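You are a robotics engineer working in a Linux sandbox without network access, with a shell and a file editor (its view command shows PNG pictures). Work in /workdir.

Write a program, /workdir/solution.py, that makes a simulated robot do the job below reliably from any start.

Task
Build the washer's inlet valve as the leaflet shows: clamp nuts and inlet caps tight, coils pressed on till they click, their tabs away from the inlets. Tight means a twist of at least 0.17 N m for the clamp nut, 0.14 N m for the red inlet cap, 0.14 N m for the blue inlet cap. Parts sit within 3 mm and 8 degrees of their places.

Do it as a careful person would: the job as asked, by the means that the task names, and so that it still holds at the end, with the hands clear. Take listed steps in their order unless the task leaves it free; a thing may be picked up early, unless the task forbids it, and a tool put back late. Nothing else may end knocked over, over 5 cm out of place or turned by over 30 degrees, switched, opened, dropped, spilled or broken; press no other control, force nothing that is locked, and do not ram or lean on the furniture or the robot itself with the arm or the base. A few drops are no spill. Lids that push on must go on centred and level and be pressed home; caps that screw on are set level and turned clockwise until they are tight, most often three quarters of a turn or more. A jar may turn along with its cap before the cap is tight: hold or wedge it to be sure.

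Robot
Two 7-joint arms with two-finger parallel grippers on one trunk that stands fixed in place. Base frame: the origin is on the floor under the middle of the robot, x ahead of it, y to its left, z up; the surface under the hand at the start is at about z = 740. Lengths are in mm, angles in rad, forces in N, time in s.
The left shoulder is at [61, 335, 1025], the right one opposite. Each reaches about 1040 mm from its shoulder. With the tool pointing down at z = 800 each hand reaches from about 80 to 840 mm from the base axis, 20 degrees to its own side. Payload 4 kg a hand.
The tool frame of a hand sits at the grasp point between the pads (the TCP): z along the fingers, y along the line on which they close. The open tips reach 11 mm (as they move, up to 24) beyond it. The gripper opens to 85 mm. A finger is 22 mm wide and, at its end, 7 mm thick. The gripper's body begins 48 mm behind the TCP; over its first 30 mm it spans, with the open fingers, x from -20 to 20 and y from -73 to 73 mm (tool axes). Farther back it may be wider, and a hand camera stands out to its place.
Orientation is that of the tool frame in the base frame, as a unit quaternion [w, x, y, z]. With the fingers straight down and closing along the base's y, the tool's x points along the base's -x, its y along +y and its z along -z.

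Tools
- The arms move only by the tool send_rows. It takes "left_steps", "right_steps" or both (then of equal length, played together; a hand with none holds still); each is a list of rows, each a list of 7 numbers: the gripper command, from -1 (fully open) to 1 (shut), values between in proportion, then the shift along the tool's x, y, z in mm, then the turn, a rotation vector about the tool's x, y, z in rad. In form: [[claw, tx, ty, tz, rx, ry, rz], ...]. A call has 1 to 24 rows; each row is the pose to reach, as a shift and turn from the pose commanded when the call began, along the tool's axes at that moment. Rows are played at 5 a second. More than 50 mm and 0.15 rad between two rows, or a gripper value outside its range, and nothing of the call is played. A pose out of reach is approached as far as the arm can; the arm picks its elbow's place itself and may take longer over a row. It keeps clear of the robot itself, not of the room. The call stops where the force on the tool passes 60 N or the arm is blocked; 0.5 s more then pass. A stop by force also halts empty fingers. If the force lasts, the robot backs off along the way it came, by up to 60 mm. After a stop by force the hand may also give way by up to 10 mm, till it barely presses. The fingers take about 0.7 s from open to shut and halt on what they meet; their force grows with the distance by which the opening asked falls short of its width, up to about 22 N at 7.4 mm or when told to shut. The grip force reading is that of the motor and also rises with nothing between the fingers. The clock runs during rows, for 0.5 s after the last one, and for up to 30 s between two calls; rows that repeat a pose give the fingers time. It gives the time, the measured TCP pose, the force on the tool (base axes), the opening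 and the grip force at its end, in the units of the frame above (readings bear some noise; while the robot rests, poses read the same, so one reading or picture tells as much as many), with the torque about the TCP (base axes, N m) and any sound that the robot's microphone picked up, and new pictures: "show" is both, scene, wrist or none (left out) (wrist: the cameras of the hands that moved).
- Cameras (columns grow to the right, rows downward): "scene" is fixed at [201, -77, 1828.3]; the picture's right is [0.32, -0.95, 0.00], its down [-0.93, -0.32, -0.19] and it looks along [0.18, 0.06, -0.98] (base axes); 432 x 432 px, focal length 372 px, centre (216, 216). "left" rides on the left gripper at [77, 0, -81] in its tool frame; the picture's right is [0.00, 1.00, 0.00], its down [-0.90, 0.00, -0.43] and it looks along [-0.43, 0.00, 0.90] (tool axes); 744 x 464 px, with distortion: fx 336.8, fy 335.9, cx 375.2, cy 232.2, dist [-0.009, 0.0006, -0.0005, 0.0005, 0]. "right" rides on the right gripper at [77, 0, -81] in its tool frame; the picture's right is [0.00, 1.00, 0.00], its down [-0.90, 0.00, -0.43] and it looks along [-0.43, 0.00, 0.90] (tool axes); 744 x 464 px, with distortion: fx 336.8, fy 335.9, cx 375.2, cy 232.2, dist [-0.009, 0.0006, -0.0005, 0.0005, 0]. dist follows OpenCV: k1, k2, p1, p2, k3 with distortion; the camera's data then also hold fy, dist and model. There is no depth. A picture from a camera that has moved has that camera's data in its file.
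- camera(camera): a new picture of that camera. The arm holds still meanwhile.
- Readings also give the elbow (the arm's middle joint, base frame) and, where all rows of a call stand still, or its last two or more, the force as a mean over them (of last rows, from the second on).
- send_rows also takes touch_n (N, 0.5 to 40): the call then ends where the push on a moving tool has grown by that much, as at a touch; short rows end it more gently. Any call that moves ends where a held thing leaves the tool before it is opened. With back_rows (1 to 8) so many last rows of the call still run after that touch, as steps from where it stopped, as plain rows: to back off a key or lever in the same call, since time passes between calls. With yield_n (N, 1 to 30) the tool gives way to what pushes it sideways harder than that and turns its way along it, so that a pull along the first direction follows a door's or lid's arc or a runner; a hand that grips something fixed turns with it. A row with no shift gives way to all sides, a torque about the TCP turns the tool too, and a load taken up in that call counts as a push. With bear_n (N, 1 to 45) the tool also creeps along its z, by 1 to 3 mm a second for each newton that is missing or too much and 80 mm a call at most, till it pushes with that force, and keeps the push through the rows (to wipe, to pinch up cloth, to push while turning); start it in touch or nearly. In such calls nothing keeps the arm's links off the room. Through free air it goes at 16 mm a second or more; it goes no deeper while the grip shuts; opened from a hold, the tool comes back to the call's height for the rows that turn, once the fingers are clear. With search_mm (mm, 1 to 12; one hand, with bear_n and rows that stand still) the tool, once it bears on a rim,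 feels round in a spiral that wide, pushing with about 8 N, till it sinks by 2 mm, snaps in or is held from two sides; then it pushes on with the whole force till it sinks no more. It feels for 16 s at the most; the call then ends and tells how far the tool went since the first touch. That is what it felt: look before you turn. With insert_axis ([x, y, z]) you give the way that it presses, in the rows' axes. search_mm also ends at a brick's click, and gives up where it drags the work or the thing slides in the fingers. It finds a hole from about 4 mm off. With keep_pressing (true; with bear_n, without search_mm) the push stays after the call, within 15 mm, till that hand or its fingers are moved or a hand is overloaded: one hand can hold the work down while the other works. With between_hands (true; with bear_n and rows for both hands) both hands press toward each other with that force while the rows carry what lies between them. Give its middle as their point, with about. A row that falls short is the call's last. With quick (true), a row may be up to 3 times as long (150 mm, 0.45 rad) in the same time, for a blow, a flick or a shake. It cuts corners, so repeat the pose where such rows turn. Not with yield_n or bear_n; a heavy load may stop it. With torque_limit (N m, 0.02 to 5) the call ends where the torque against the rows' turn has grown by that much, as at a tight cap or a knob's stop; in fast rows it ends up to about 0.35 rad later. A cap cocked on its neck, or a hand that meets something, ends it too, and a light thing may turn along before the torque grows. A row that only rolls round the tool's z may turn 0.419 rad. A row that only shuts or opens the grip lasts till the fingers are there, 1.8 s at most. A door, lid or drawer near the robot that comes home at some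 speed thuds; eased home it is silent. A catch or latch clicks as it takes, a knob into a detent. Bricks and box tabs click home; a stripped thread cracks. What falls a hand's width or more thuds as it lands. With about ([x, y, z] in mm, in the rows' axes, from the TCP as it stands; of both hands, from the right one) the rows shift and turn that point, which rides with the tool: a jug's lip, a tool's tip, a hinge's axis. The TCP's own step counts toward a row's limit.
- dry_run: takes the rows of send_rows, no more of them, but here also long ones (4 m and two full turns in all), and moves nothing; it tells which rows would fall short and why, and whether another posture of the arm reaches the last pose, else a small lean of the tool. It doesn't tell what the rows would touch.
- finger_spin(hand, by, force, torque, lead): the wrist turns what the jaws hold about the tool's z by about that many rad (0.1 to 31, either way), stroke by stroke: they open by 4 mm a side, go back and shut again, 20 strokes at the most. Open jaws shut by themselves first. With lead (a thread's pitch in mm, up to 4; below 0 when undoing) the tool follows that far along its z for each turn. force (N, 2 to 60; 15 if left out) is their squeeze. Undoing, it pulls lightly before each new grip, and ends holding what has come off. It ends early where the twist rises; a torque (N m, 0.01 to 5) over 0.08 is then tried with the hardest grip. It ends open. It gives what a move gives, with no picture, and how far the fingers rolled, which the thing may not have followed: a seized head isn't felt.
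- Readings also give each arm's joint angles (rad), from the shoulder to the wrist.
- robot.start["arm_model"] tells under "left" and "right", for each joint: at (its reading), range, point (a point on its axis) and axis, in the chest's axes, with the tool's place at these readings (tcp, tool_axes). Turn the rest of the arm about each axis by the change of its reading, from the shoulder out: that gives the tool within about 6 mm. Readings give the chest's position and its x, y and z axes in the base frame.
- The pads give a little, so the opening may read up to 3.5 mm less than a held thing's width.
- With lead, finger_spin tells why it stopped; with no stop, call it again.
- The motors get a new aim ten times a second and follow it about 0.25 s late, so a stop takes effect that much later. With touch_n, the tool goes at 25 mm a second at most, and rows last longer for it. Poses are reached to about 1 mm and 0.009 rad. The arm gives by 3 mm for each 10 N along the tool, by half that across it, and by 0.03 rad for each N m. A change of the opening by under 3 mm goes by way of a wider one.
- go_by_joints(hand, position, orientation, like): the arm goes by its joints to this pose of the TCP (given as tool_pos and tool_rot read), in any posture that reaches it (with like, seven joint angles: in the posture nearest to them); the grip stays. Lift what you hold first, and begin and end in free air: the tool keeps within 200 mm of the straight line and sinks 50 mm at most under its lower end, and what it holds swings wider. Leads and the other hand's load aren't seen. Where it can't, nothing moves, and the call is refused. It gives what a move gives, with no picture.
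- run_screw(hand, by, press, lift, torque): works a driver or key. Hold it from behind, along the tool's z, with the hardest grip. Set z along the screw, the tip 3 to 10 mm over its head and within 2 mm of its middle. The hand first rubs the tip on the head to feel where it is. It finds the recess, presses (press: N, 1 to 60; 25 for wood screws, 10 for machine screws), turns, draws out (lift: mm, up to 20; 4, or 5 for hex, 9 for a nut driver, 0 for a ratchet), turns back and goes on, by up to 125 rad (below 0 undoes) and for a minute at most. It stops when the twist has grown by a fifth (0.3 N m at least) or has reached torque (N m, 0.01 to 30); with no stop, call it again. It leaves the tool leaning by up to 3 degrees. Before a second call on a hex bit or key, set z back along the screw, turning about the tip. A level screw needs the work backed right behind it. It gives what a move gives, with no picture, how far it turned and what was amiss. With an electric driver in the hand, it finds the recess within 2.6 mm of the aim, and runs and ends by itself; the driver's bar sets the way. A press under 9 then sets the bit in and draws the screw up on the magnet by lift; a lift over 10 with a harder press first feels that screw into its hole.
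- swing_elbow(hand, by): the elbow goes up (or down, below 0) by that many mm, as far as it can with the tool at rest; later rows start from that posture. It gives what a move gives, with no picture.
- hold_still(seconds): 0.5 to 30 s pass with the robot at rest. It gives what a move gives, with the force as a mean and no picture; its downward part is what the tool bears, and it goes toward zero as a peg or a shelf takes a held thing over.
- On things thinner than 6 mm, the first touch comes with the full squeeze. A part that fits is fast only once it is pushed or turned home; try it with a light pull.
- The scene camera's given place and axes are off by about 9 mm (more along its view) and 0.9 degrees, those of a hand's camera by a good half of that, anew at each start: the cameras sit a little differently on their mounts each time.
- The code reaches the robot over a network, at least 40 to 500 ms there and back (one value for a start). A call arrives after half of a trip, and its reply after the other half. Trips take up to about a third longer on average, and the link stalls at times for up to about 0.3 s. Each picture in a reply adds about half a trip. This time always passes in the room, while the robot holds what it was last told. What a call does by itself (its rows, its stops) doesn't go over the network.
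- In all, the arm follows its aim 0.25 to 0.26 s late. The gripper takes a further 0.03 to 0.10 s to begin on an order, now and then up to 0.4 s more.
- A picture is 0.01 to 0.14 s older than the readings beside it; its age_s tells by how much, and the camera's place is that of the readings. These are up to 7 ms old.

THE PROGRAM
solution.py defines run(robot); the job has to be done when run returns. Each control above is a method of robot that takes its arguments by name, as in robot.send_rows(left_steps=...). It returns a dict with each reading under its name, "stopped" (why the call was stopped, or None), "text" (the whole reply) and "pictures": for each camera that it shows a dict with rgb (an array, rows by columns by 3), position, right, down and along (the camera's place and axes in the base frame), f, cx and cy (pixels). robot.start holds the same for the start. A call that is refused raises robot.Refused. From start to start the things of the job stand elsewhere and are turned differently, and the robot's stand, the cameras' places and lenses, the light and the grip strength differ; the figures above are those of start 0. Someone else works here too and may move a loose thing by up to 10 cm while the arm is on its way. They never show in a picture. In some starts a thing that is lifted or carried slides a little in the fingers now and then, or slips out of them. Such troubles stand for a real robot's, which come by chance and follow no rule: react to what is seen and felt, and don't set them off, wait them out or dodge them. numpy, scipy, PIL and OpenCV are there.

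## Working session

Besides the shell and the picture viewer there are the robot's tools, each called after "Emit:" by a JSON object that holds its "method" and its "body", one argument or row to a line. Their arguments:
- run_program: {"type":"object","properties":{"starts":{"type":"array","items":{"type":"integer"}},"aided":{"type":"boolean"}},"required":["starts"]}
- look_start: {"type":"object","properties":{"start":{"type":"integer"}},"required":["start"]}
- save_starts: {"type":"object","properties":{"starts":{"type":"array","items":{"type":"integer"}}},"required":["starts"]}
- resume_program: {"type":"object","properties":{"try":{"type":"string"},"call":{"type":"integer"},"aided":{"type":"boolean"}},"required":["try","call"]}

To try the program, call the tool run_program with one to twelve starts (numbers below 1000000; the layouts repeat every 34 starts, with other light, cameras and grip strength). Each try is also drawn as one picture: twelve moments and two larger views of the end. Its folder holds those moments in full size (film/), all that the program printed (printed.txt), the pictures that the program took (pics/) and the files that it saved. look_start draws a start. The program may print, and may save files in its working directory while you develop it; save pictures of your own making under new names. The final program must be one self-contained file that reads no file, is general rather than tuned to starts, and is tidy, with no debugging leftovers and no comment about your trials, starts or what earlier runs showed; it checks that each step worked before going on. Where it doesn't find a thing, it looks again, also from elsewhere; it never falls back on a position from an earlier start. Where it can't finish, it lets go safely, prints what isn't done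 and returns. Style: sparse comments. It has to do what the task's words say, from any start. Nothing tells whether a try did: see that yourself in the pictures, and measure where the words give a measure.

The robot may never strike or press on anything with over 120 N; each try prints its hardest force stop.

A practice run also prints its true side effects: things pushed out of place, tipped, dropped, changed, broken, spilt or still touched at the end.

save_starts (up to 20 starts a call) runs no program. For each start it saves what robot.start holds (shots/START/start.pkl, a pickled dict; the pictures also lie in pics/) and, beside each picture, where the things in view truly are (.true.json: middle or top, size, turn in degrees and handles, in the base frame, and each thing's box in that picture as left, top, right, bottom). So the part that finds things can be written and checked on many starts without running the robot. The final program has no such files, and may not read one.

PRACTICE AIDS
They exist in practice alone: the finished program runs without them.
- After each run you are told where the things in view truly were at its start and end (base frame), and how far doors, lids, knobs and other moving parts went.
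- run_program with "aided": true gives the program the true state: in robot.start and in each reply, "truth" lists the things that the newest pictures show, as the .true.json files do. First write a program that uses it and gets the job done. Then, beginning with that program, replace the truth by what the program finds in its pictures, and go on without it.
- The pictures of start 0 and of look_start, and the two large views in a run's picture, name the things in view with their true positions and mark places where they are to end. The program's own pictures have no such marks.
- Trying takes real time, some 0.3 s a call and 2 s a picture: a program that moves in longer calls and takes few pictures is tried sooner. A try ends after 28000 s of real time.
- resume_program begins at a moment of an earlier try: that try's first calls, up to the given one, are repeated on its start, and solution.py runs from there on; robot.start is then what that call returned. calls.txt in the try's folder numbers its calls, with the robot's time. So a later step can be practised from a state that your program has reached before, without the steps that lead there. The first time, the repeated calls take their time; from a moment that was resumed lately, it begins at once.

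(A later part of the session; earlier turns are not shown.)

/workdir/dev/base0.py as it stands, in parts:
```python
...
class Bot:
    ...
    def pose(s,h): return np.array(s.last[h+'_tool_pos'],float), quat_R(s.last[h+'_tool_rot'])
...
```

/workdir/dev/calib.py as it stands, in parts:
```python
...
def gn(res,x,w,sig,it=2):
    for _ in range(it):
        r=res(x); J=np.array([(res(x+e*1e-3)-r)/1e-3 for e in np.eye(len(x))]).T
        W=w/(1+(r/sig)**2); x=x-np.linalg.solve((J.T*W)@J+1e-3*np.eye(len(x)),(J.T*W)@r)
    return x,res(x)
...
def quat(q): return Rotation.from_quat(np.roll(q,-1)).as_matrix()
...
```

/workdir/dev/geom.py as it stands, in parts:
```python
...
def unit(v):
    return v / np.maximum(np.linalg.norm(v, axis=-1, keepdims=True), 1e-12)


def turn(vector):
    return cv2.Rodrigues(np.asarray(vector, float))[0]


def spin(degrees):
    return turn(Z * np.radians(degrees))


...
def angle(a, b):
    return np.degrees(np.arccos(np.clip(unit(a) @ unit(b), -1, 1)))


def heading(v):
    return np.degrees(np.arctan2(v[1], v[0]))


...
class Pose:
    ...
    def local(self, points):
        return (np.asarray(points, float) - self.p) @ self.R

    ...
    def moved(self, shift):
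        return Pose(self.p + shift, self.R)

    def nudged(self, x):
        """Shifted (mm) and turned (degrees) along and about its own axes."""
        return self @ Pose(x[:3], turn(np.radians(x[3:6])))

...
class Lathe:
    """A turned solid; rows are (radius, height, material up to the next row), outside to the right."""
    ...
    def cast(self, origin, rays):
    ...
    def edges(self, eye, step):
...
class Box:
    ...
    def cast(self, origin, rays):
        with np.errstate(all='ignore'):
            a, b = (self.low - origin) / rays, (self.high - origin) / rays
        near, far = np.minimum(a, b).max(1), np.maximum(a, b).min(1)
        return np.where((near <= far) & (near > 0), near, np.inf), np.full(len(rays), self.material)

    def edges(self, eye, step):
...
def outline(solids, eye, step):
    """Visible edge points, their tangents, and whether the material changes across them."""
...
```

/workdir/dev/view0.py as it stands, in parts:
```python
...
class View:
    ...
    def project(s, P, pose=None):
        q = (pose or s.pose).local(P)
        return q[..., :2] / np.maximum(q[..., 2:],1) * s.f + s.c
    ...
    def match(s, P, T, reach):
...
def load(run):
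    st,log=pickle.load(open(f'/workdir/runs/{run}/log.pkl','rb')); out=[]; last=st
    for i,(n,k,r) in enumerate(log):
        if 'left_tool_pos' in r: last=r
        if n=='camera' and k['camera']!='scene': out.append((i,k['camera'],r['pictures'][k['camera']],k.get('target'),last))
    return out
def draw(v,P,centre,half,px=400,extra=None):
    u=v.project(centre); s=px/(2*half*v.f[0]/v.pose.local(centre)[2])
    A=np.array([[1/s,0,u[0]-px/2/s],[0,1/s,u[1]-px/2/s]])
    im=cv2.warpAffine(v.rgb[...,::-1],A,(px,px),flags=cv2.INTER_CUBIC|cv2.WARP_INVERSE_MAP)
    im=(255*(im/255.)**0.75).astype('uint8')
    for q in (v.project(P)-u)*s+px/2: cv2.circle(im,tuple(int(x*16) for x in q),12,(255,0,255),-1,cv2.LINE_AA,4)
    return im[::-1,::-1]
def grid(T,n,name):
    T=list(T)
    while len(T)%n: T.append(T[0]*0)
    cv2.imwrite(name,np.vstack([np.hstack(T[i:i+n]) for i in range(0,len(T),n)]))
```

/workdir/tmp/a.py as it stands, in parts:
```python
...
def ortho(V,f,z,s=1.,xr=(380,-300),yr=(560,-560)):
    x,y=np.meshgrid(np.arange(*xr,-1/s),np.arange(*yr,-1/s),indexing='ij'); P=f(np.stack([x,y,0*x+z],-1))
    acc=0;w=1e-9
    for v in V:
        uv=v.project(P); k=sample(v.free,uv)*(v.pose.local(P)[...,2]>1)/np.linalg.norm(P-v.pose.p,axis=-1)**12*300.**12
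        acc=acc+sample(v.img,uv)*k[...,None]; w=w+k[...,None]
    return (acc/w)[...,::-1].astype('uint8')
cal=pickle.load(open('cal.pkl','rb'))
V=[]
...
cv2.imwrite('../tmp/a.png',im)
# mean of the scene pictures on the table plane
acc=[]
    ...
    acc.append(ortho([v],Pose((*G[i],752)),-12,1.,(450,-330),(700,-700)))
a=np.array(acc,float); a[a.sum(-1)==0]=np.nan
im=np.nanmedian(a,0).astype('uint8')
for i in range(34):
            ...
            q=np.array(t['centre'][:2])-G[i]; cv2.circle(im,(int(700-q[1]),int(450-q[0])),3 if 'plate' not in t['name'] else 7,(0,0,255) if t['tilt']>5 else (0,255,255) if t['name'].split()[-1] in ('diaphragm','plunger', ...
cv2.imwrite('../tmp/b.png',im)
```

View /workdir/tmp/a.png

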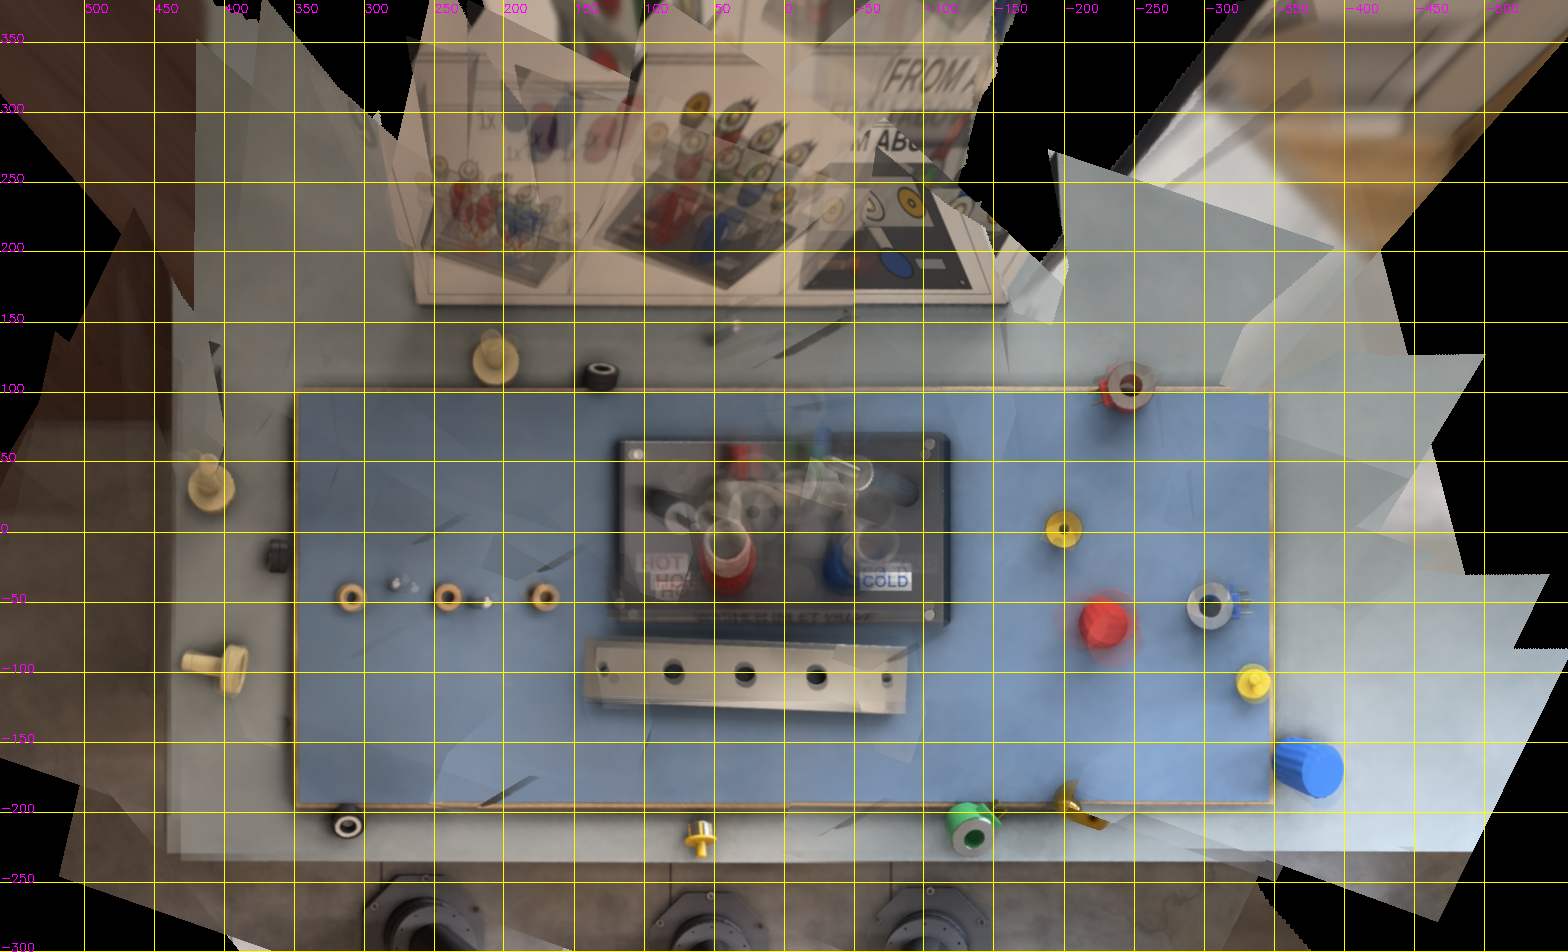

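View /workdir/tmp/b.png

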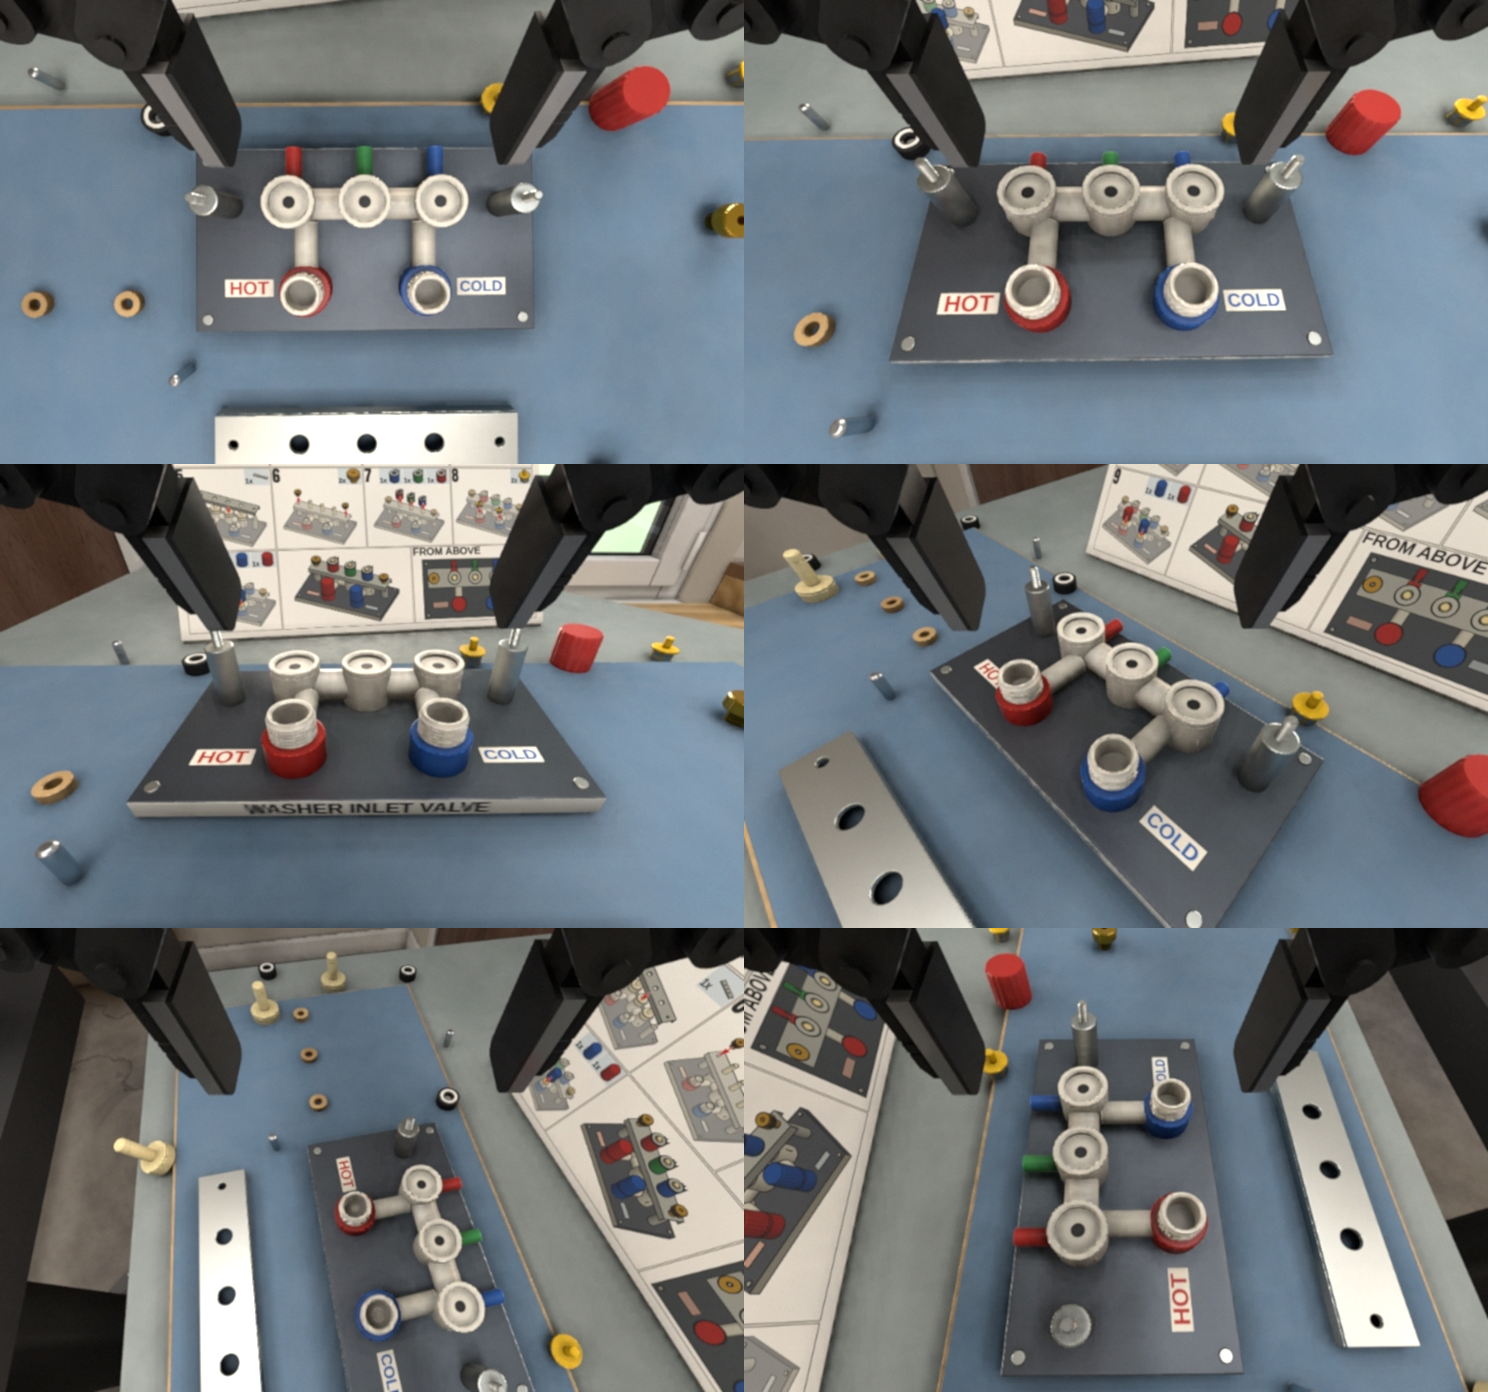

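```bash
cd /workdir/dev; python3 - <<'E'
s=open('../tmp/a.py').read()
a=s.index("cal=pickle"); b=s.index("# mean of")
s=s[:a]+s[b:]
s=s.replace("a=np.array(acc,float); a[a.sum(-1)==0]=np.nan\nim=np.nanmedian(a,0).astype('uint8')","a=np.array(acc); n=(a.sum(-1)==0).sum(0); a.sort(0); im=np.take_along_axis(a,np.minimum(33,(n+34)//2)[None,...,None].repeat(3,-1),0)[0].copy()")
s=s.replace("cv2.imwrite('../tmp/b.png',im)","""for t in range(-600,601,100):
    cv2.line(im,(700-t,0),(700-t,9999),(200,200,200),1); cv2.putText(im,str(t),(700-t,12),0,.4,(255,0,255))
    cv2.line(im,(0,450-t),(9999,450-t),(200,200,200),1); cv2.putText(im,str(t),(0,450-t),0,.4,(255,0,255))
cv2.imwrite('../tmp/b.png',im)
T=[]
for i in range(34):
    st=pickle.load(open(f'../shots/{i}/start.pkl','rb')); V=[View(st['pictures'][h]) for h in ('left','right')]
    t=ortho(V,Pose((*G[i],752)),-12,.3,(330,-290),(520,-520)).copy(); cv2.putText(t,str(i),(3,12),0,.4,(0,255,255)); cv2.line(t,(0,54),(999,54),(0,0,255)); cv2.line(t,(156,0),(156,60),(0,0,255)); T.append(t)
grid(T,5,'../tmp/a.png')""")
open('../tmp/a.py','w').write(s)
E
python3 ../tmp/a.py
```

```text
(no output)
```

View /workdir/tmp/b.png

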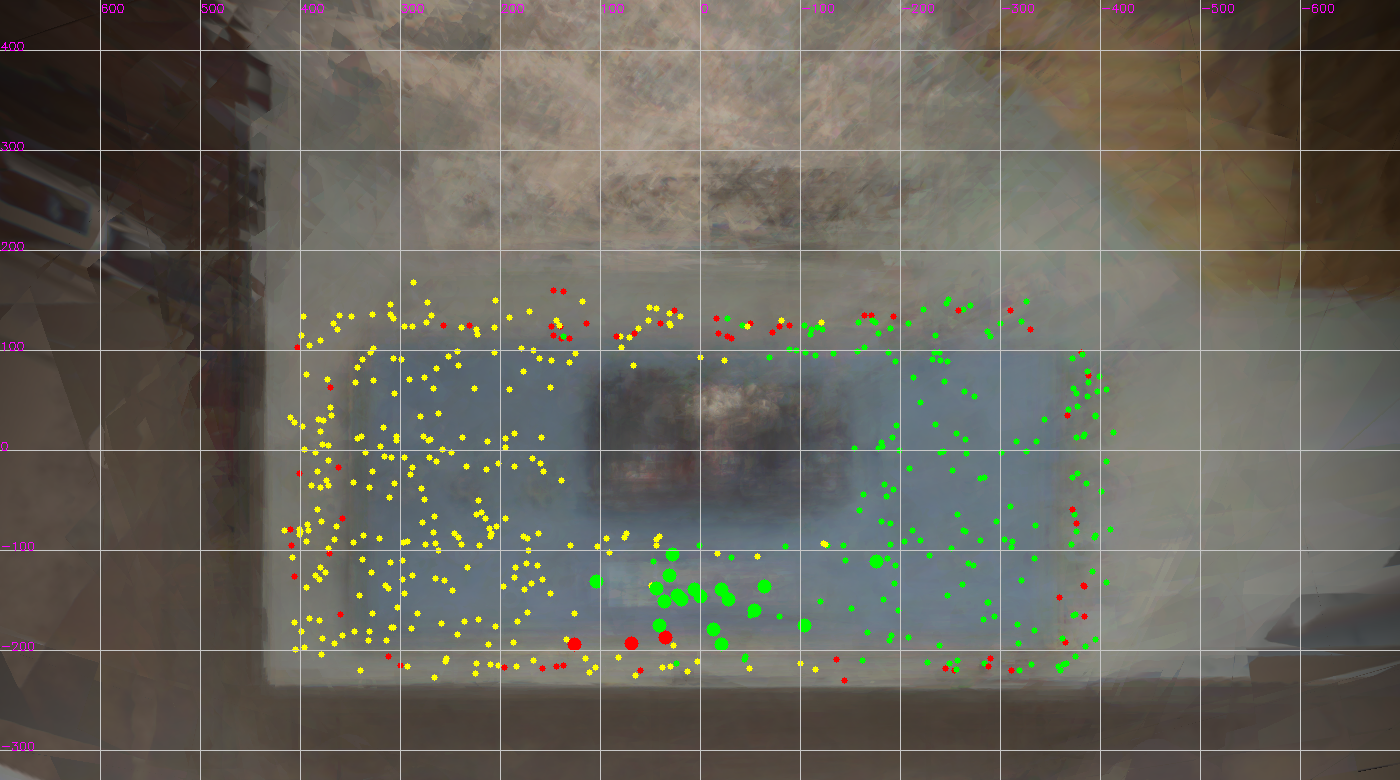

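View /workdir/tmp/a.png

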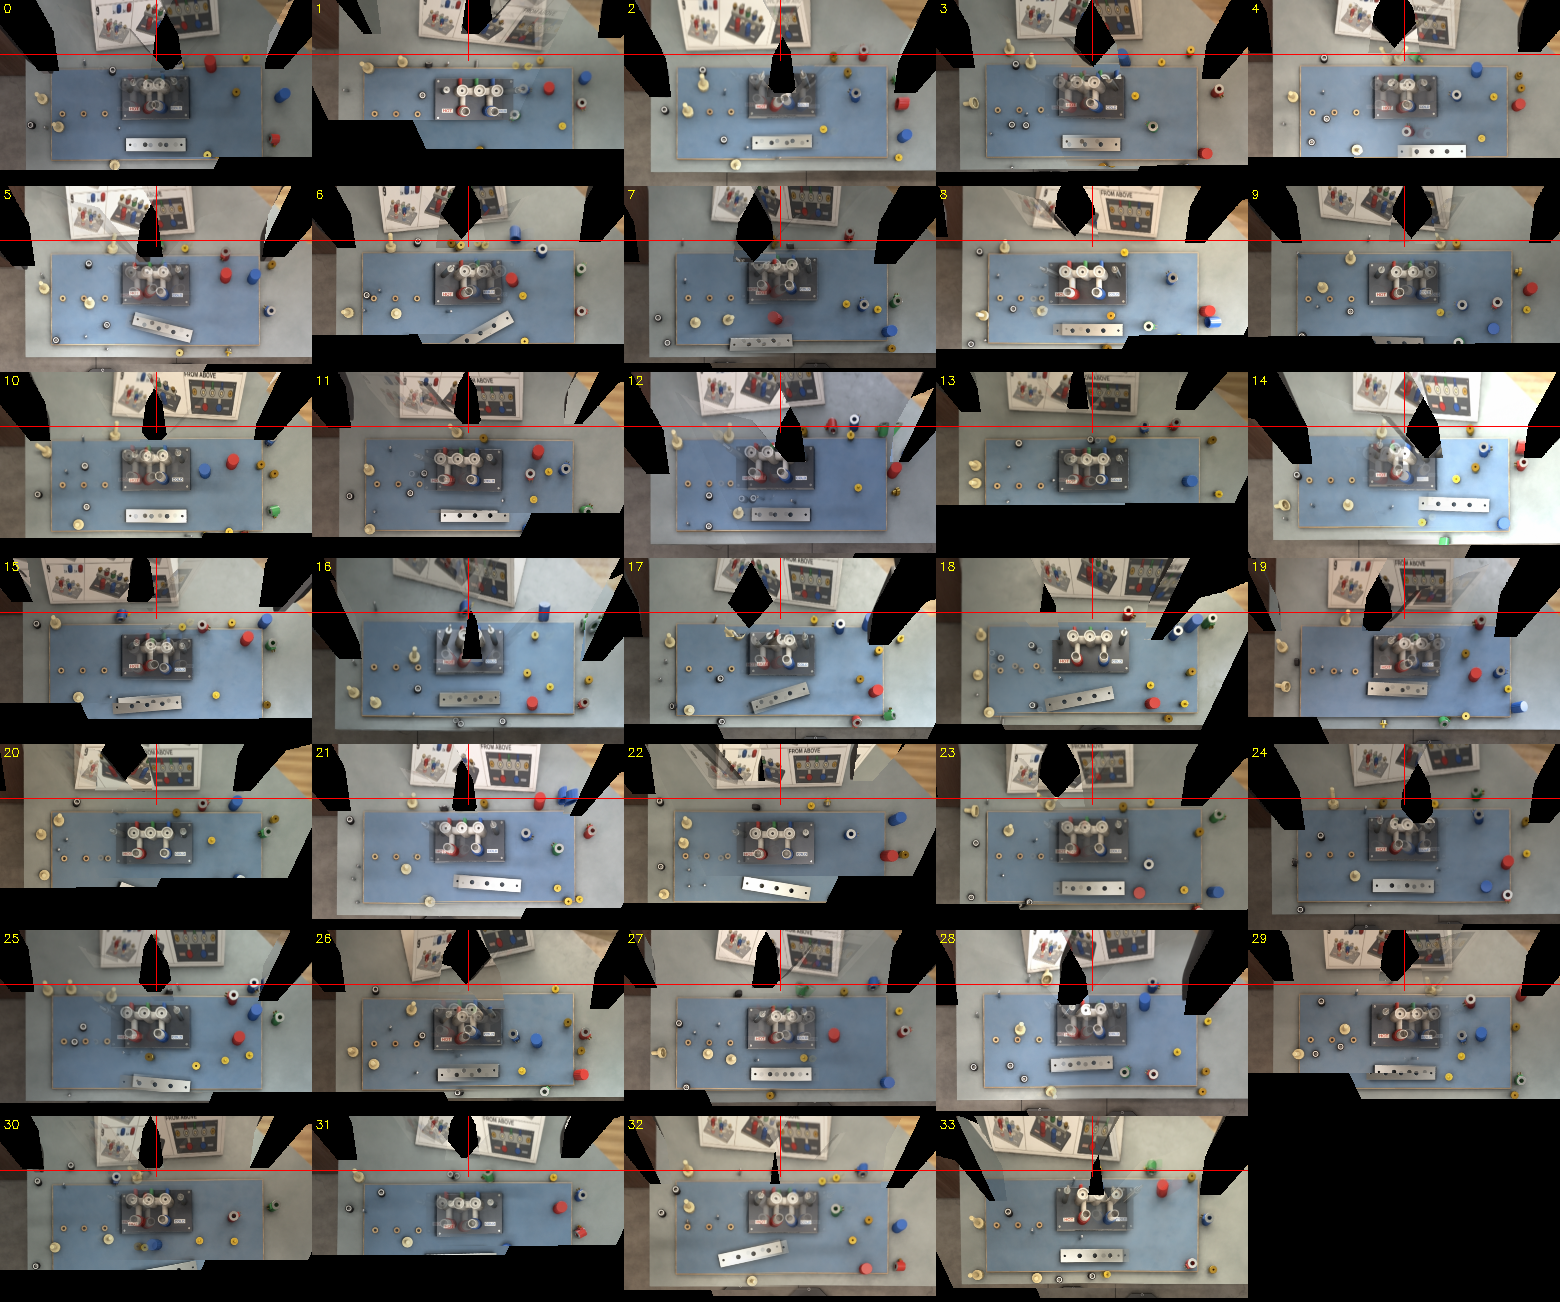

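```bash
cd /workdir/dev; cat > ../tmp/a.py <<'E'
import sys; sys.path.insert(0,'.')
from calib import *
np.set_printoptions(precision=2,suppress=True,linewidth=200)
for run in ('005_start0','006_start4'):
  st,log=pickle.load(open(f'../runs/{run}/log.pkl','rb'))
  for n,k,r in log:
    if n=='send_rows':
        h='left' if 'left_steps' in k else 'right'
        R=quat(r[h+'_tool_rot'])
        if h=='left': print(run,h,r[h+'_tool_pos'],round(heading(R[:,1])-90),round(angle(R[:,2],-Z)),r[h+'_joint angles'],[v for kk,v in r.items() if 'allow' in kk], r['stopped'] or '', r['text'].split('\n')[0][:150] if not r['text'].startswith('time') else '')
E
python3 ../tmp/a.py | cut -c1-260
```

```text
005_start0 left [482.3, 181.5, 1000.2] 0 0 [0.042, 0.407, -0.428, 1.536, 0.175, 1.237, 2.644] [[1.222, -6.283]]  
005_start0 left [479.1, 179.3, 1000.3] 0 0 [0.047, 0.401, -0.429, 1.546, 0.175, 1.23, 2.637] [[1.222, -6.283]]  
005_start0 left [477.4, 178.9, 998.9] -77 0 [-0.276, 1.262, -2.065, 1.541, 1.237, 2.049, 3.06] [[0.0, -6.283]]  
005_start0 left [477.1, 178.8, 998.9] -77 0 [-0.274, 1.26, -2.063, 1.541, 1.236, 2.049, 3.06] [[0.0, -6.283]]  
005_start0 left [477.1, 178.8, 998.9] -77 0 [-0.274, 1.26, -2.063, 1.541, 1.236, 2.049, 3.06] [[0.0, -6.283]]  
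005_start0 left [477.1, 178.8, 998.9] -77 0 [-0.274, 1.26, -2.063, 1.541, 1.236, 2.049, 3.06] [[0.0, -6.283]]  
005_start0 left [476.1, 178.3, 998.7] -78 0 [-0.274, 1.26, -2.063, 1.543, 1.236, 2.049, 3.065] [[0.0, -6.283]]  
005_start0 left [481.3, 180.3, 1000.7] -270 0 [-0.386, 0.719, -1.332, 1.531, 0.709, 1.442, 0.59] [[2.793, -4.189]]  
005_start0 left [481.1, 180.4, 1000.5] 90 0 [-0.386, 0.719, -1.333, 1.531, 0.709, 1.442, 0.592] [[2.793, -4.189]]  
005_start0 left [481.1, 180.4, 1000.5] 90 0 [-0.386, 0.719, -1.333, 1.531, 0.709, 1.442, 0.592] [[2.793, -4.189]]  
005_start0 left [481.1, 180.4, 1000.5] 90 0 [-0.386, 0.719, -1.333, 1.531, 0.709, 1.442, 0.592] [[2.793, -4.189]]  
006_start4 left [418.2, 330.0, 1059.8] 0 0 [-0.421, 0.152, -0.483, 1.669, 0.072, 1.337, 3.065] [[0.0, -6.109]]  
006_start4 left [520.4, -50.8, 999.8] 0 0 [0.49, 0.798, -0.515, 0.89, 0.361, 1.531, 2.257] [[0.873, -5.76]]  
006_start4 left [521.3, -47.6, 979.3] 0 0 [0.468, 0.794, -0.518, 0.965, 0.363, 1.454, 2.25] [[0.873, -5.934]]  
006_start4 left [570.0, -49.3, 928.6] 0 16 [0.56, 1.299, -0.745, 0.024, 0.56, 2.058, 2.505] [[0.524, -5.411]]  
006_start4 left [524.7, -47.2, 979.7] 0 0 [0.353, 0.888, -0.888, 0.946, 0.651, 1.538, 2.105] [[1.047, -5.76]]  
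006_start4 left [493.7, -48.3, 878.9] 0 25 [0.513, 0.723, -0.614, 1.637, 1.033, 0.897, 1.504] [[1.571, -6.283]]  
006_start4 left [516.2, -50.6, 971.9] -74 2 [0.3, 1.349, -2.03, 1.037, 1.637, 2.051, 3.061] [[0.0, -6.109]]  
006_start4 left [521.6, -40.9, 955.7] -74 4 [0.257, 1.412, -2.098, 1.124, 1.686, 2.049, 3.056] [[0.0, -6.109]]  
006_start4 left [522.1, -40.4, 955.2] -75 4 [0.255, 1.412, -2.098, 1.124, 1.684, 2.047, 3.065] [[0.0, -6.109]]  
006_start4 left [520.3, -40.4, 954.2] -75 4 [0.257, 1.412, -2.093, 1.136, 1.684, 2.049, 3.054] [[0.0, -6.109]]  
006_start4 left [522.0, -47.9, 981.7] 0 0 [0.265, 1.122, -1.538, 0.941, 1.183, 1.799, 1.899] [[1.222, -5.236]]  
006_start4 left [419.0, 327.5, 1060.7] 0 0 [-0.89, 0.862, -1.908, 1.649, 0.817, 1.766, 2.18] [[1.047, -6.109]]  
```

```bash
cd /workdir/dev; cat > fitparts.py <<'E'
from calib import *
import json,collections
np.set_printoptions(precision=2,suppress=True,linewidth=200)
DIM={'diaphragm':dict(r=12.,h=11.,ro=9.3,ri=5.2,H=12.,f=6.),'plunger':dict(r=4.,h=23.8,rt=2.8,H=25.),
'guide':dict(r=16.5,h=11.,rt=6.3,H=44.,ri=13.,d=8.),'nut':dict(rb=7.,h=10.,r=12.5,H=20.,ri=3.3),
'coil':dict(r=15.,H=27.,ri=7.,tx=20.,ty=7.5,z0=14.,z1=25.,sx=27.,s0=16.,s1=23.,sy=4.),'screen':dict(rb=8.3,h=11.,r=11.5,h2=13.,rs=3.5,H=25.),'cap':dict(r=17.2,H=33.,ri=14.)}
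def shape(n,d,c=RED):
    d=type('D',(),d)
    if n=='diaphragm': return [Lathe([(0,0,BLACK),(d.r,0,BLACK),(d.r,d.h,BLACK),(d.ro,d.h,WHITE),(d.ro,d.H,WHITE),(d.ri,d.H,BLACK),(d.ri,d.f,STEEL),(0,d.f,0)])]
    if n=='plunger': return [Lathe([(0,0,STEEL),(d.r,0,STEEL),(d.r,d.h,STEEL),(d.rt,d.H,STEEL),(0,d.H,0)])]
    if n=='guide': return [Lathe([(0,d.d,CREAM),(d.ri,d.d,CREAM),(d.ri,0,CREAM),(d.r,0,CREAM),(d.r,d.h,CREAM),(d.rt,d.h,CREAM),(d.rt,d.H,CREAM),(0,d.H,0)])]
    if n=='nut': return [Lathe([(d.ri,0,BRASS),(d.rb,0,BRASS),(d.rb,d.h,BRASS),(d.r,d.h,BRASS),(d.r,d.H,BRASS),(d.ri,d.H,BLACK),(d.ri,0,0)])]
    if n=='screen': return [Lathe([(0,0,STEEL),(d.rb,0,STEEL),(d.rb,d.h,YELLOW),(d.r,d.h,YELLOW),(d.r,d.h2,YELLOW),(d.rs,d.h2,YELLOW),(d.rs,d.H,YELLOW),(0,d.H,0)])]
    if n=='cap': return [Lathe([(0,28,c),(d.ri,28,c),(d.ri,0,c),(d.r,0,c),(d.r,d.H,c),(0,d.H,0)])]
    if n=='coil': return [Lathe([(d.ri,0,STEEL),(d.r,0,c),(d.r,d.H,STEEL),(d.ri,d.H,c),(d.ri,0,0)]),Box((13,d.tx),(-d.ty,d.ty),(d.z0,d.z1),c)]+[Box((d.tx,d.sx),(k*d.sy-.4,k*d.sy+.4),(d.s0,d.s1),BRASS) for k in (1,-1)]
def icp(S,pose,V,reaches,free):
    for reach in reaches:
        C=[]
        for v in V:
            P,T,st=outline(S,pose.local(v.pose.p),2.); C.append((v,P,*v.match(pose(P),T@pose.R.T,reach),st))
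        res=lambda x: np.concatenate([((v.project(pose.nudged(x*free)(P))-q)*n).sum(1) for v,P,q,n,w,s in C])
        w=np.concatenate([c[4]*(.4+.6*c[5]) for c in C]); x,r=gn(res,np.zeros(6),w,reach/3); pose=pose.nudged(x*free)
    return pose,(w*np.exp(-r*r/1.)).sum(),C
def data():
    cal=pickle.load(open('cal.pkl','rb')); G=collections.OrderedDict()
    for run in ('006_start19','006_start4','006_start1','006_start6'):
        for i,h,pic,t,l in load(run):
            if t is None or 'plate' in t['name']: continue
            v=View(pic); b,x=cal[run,h]; v.pose=v.given.moved(-b).nudged(x[4:]); G.setdefault((run,t['name'],t['tilt']),(t,[]))[1].append(v)
    return G
if __name__=='__main__':
    G=data(); PO={}
    for key,(t,V) in G.items():
        n=t['name'].split()[-1]; col={'red':RED,'green':GREEN,'blue':BLUE}.get(t['name'].split()[0],RED); S=shape(n,DIM[n],col); c=np.array(t['centre'],float); tilt=t['tilt']
        if n=='cap':
            if key[0]=='006_start6': c=np.array([683,-202,757.]); tilt=90; col=BLUE
            else: c=np.array([519,-218,768.]); tilt=0
        best=[]
        for a in (range(0,360,20) if 5<tilt<175 else [0]):
          R=spin(a)@turn(Y*np.radians(tilt))
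          for roll in (range(0,360,30) if n=='coil' else [0]):
            RR=R@spin(roll); p=Pose(c,RR)@Pose((-6 if n=='coil' and 0 else 0,0,-DIM[n]['H']/2))
            p,s,_=icp(S,p,V,(8,3) if n=='coil' and tilt else (10,6,4,2),np.array([1,1,1,tilt>0,tilt>0,n=='coil'])); best.append((s,p))
        best.sort(key=lambda x:-x[0])
        best=[icp(S,p,V,(4,3,2,2),np.array([1,1,1,tilt>0,tilt>0,n=='coil']))[1::-1] for s,p in best[:4]]; s,p=max(best,key=lambda x:x[0])
        PO[key]=(n,col,p); print(key,round(s),p([0,0,DIM[n]['H']/2])-c,round(angle(p.axis,Z)),flush=True)
    pickle.dump(PO,open('po.pkl','wb'))
    T=[]
    for key,(t,V) in G.items():
        n,col,p=PO[key]
        for v in V[:2]: T.append(draw(v,p(outline(shape(n,DIM[n],col),p.local(v.pose.p),2.5)[0]),p([0,0,DIM[n]['H']/2]),max(DIM[n]['H']*.7,19)+(8 if n=='coil' else 0),200))
    grid(T,8,'../tmp/a.png')
E
time python3 fitparts.py
```

```text
('006_start19', 'rubber diaphragm', 49) 180 [-0.24  0.37 -0.54] 52
('006_start19', 'steel plunger', 0) 57 [ 0.16  0.07 -1.22] 0
('006_start19', 'plunger guide', 0) 145 [-0.47  0.14 -0.66] 0
('006_start19', 'rubber diaphragm', 40) 297 [-0.66 -0.09 -1.04] 42
('006_start19', 'plunger guide', 107) 304 [-0.16 -0.11 -0.51] 107
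('006_start19', 'rubber diaphragm', 90) 156 [ 0.09 -0.01 -1.14] 92
('006_start19', 'filter screen', 77) 194 [-0.57  0.   -0.68] 78
('006_start19', 'filter screen', 0) 189 [0.49 0.17 0.87] 0
('006_start19', 'red solenoid coil', 0) 112 [-0.44 -2.18  1.4 ] 0
('006_start19', 'green solenoid coil', 36) 139 [-0.83  1.42  0.48] 37
('006_start19', 'blue solenoid coil', 0) 98 [ 0.57 -0.71  0.86] 0
('006_start19', 'clamp nut', 0) 113 [ 0.31  0.32 -0.96] 0
('006_start19', 'cap', 9) 150 [ 1.4   0.24 -0.42] 0
('006_start4', 'plunger guide', 22) 237 [ 0.24 -0.35  0.24] 22
('006_start4', 'green solenoid coil', 90) 138 [ 1.24  0.71 -0.4 ] 90
('006_start4', 'clamp nut', 180) 152 [-0.64 -0.21 -1.13] 178
('006_start1', 'rubber diaphragm', 53) 197 [ 0.26  0.64 -0.1 ] 56
('006_start1', 'steel plunger', 90) 49 [-0.4  -0.43 -2.52] 97
('006_start6', 'plunger guide', 25) 225 [-0.63  0.87 -0.88] 24
('006_start6', 'cap', 9) 192 [-0.22 -0.18 -0.72] 90
real	0m18.160s
user	0m17.511s
sys	0m0.812s
```

View /workdir/tmp/a.png

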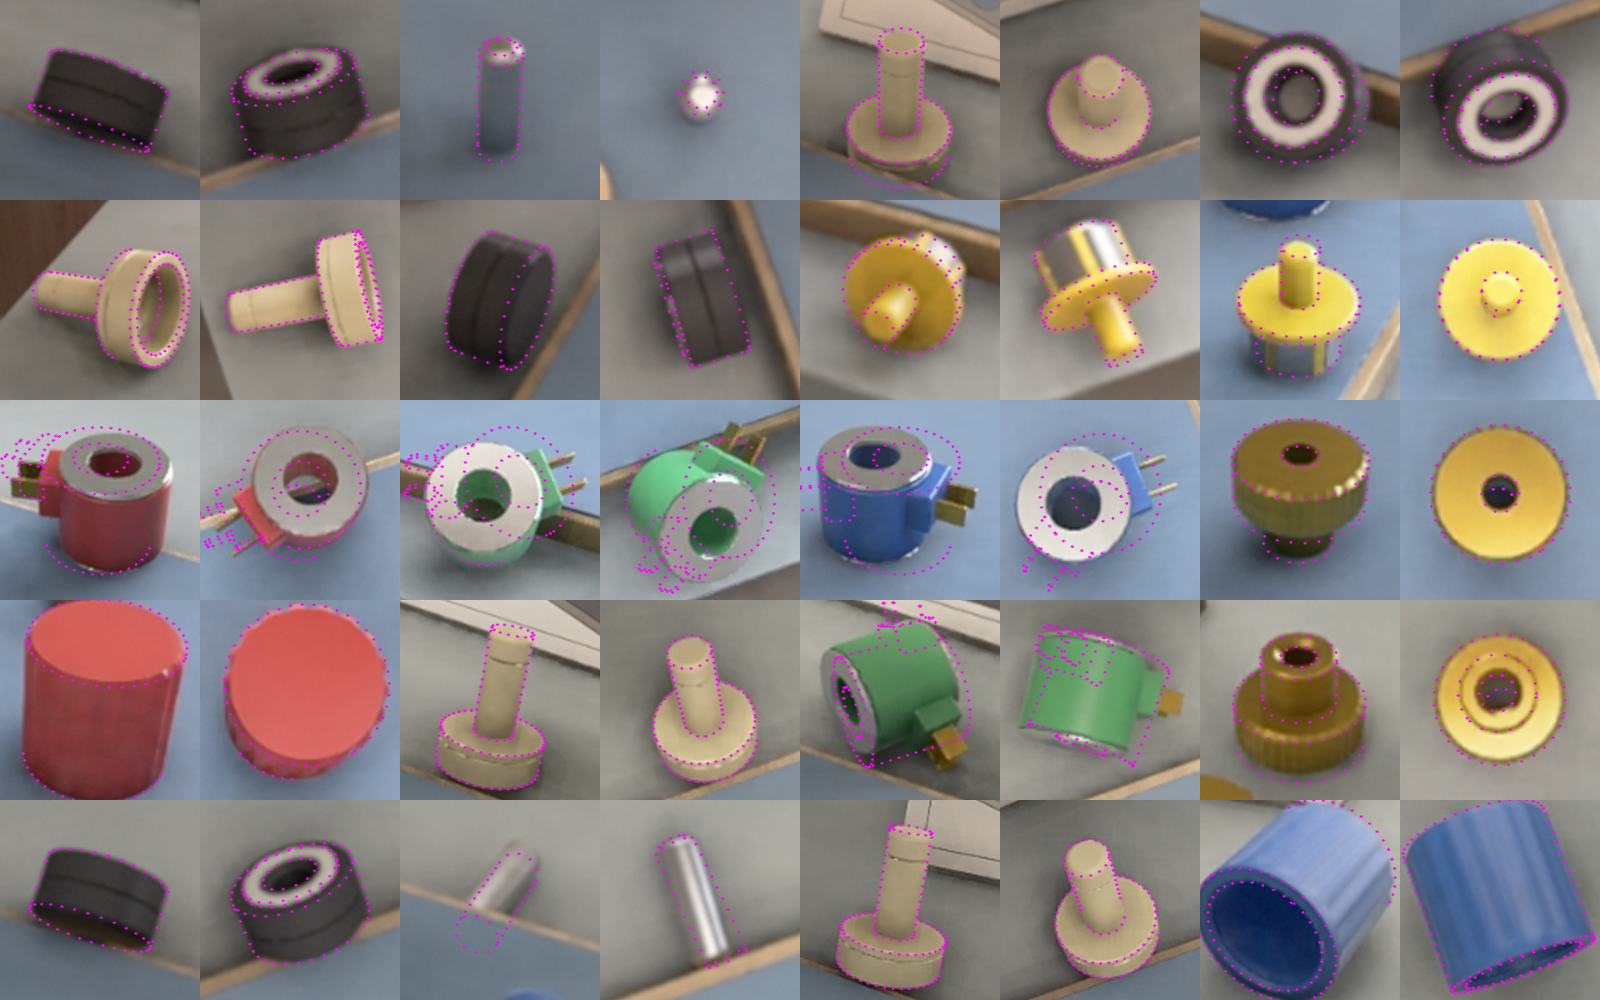

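```bash
cd /workdir/dev; sed -i "s/if n=='coil' and 0 else 0/if n=='coil' else 0/" fitparts.py; sed -i "s/'coil':dict(r=15.,H=27./'coil':dict(r=14.5,H=26./" fitparts.py; python3 fitparts.py | grep coil; cat > fitdims.py <<'E'
from fitparts import *
G=data(); PO=pickle.load(open('po.pkl','rb')); cal=pickle.load(open('cal.pkl','rb'))
def hidden(run,v,W):
    f=fp(cal[run,'right'][1]); e=f.local(v.pose.p); P=f.local(W); t,_=Box((-196,104),(-350,350),(-12,0),0).cast(e,unit(P-e)); return t<np.linalg.norm(P-e,axis=1)+2
for n in DIM:
    keys=[k for k in G if PO[k][0]==n]; D=DIM[n]; dk=list(D)
    for reach in (5,4,3,3,2,2,2,1.5,1.5):
        A=[];b=[];W=[]
        for j,k in enumerate(keys):
            _,col,p=PO[k]; S=shape(n,D,col)
            for v in G[k][1]:
                eye=p.local(v.pose.p); P,T,st=outline(S,eye,1.); q,nn,w=v.match(p(P),T@p.R.T,reach); u=v.project(p(P)); r=((u-q)*nn).sum(1); w=w*~hidden(k[0],v,p(P))
                raw=lambda d: np.vstack([s.edges(eye,1.)[0] for s in shape(n,d,col)])
                R0=raw(D); idx=np.array([np.argmin(((R0-x)**2).sum(1)) for x in P]); J=[]
                for d in dk:
                    R1=raw({**D,d:D[d]+1e-4}); J.append(((v.project(p(R1[idx]))-u)*nn).sum(1)/1e-4 if len(R1)==len(R0) else 0*r)
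                for e in np.eye(6*len(keys)):
                    e=e.reshape(-1,6)[j]*1e-4*[1,1,1,k[2] not in (0,180),k[2] not in(0,180),n=='coil']; J.append(((v.project(p.nudged(e)(P))-u)*nn).sum(1)/1e-4)
                A.append(np.array(J).T);b.append(r);W.append(w/(1+(r/(reach/3))**2))
        A,b,W=np.vstack(A),np.concatenate(b),np.concatenate(W)
        dx=-np.linalg.solve((A.T*W)@A+np.eye(A.shape[1])*.5,(A.T*W)@b)
        for d,x in zip(dk,dx): D[d]+=x
        for k,e in zip(keys,dx[len(dk):].reshape(-1,6)): PO[k]=(*PO[k][:2],PO[k][2].nudged(e))
    print(n,{k:round(float(v),1) for k,v in D.items()},round(np.median(abs(b)),2))
    for k in keys:
        p=PO[k][2]; P=p(outline(shape(n,D),p.local(p.p+[300,0,-500.]),1.)[0]); print('    ',k,'lowest',P[:,2].min().round(1),'tilt',angle(p.axis,Z).round(1))
pickle.dump((PO,DIM),open('po2.pkl','wb'))
T=[]
for key,(t,V) in G.items():
    n,col,p=PO[key]
    if n in('coil','plunger','screen'):
        for v in V[:3]: T.append(draw(v,p(outline(shape(n,DIM[n],col),p.local(v.pose.p),2.5)[0]),p([0,0,DIM[n]['H']/2]),max(DIM[n]['H']*.7,17)+(10 if n=='coil' else 0),260))
grid(T,6,'../tmp/a.png')
E
python3 fitdims.py
```

```text
('006_start19', 'red solenoid coil', 0) 247 [ 1.44 -5.64  0.2 ] 0
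('006_start19', 'green solenoid coil', 36) 317 [-3.98  4.46 -1.79] 35
('006_start19', 'blue solenoid coil', 0) 279 [0.45 6.3  0.36] 0
('006_start4', 'green solenoid coil', 90) 242 [3.06 4.14 1.95] 90
diaphragm {'r': 11.8, 'h': 11.0, 'ro': 9.2, 'ri': 5.8, 'H': 11.2, 'f': 3.9} 0.38
     ('006_start19', 'rubber diaphragm', 49) lowest 738.8 tilt 50.4
     ('006_start19', 'rubber diaphragm', 40) lowest 738.9 tilt 40.5
     ('006_start19', 'rubber diaphragm', 90) lowest 738.8 tilt 91.7
     ('006_start1', 'rubber diaphragm', 53) lowest 739.4 tilt 53.0
plunger {'r': 3.8, 'h': 24.8, 'rt': 2.5, 'H': 26.3} 0.75
     ('006_start19', 'steel plunger', 0) lowest 749.2 tilt 0.0
     ('006_start1', 'steel plunger', 90) lowest 736.1 tilt 96.7
guide {'r': 16.4, 'h': 11.2, 'rt': 6.5, 'H': 42.6, 'ri': 13.4, 'd': 8.8} 0.32
     ('006_start19', 'plunger guide', 0) lowest 739.2 tilt 0.0
     ('006_start19', 'plunger guide', 107) lowest 738.8 tilt 106.4
     ('006_start4', 'plunger guide', 22) lowest 739.6 tilt 21.7
     ('006_start6', 'plunger guide', 25) lowest 739.4 tilt 24.8
nut {'rb': 6.9, 'h': 10.2, 'r': 12.4, 'H': 18.2, 'ri': 3.2} 0.39
     ('006_start19', 'clamp nut', 0) lowest 752.6 tilt 0.0
     ('006_start4', 'clamp nut', 180) lowest 740.3 tilt 178.2
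coil {'r': 14.5, 'H': 25.9, 'ri': 6.8, 'tx': 19.0, 'ty': 7.1, 'z0': 13.3, 'z1': 23.3, 'sx': 26.8, 's0': 14.5, 's1': 20.8, 'sy': 4.0} 0.53
     ('006_start19', 'red solenoid coil', 0) lowest 752.4 tilt 0.0
     ('006_start19', 'green solenoid coil', 36) lowest 740.4 tilt 35.6
     ('006_start19', 'blue solenoid coil', 0) lowest 752.4 tilt 0.0
     ('006_start4', 'green solenoid coil', 90) lowest 732.6 tilt 89.0
screen {'rb': 8.8, 'h': 10.9, 'r': 11.4, 'h2': 12.8, 'rs': 3.4, 'H': 23.3} 0.43
     ('006_start19', 'filter screen', 77) lowest 738.9 tilt 77.0
     ('006_start19', 'filter screen', 0) lowest 752.7 tilt 0.0
cap {'r': 17.2, 'H': 32.0, 'ri': 14.6} 0.51
     ('006_start19', 'cap', 9) lowest 750.6 tilt 4.7
     ('006_start6', 'cap', 9) lowest 739.0 tilt 90.2
```

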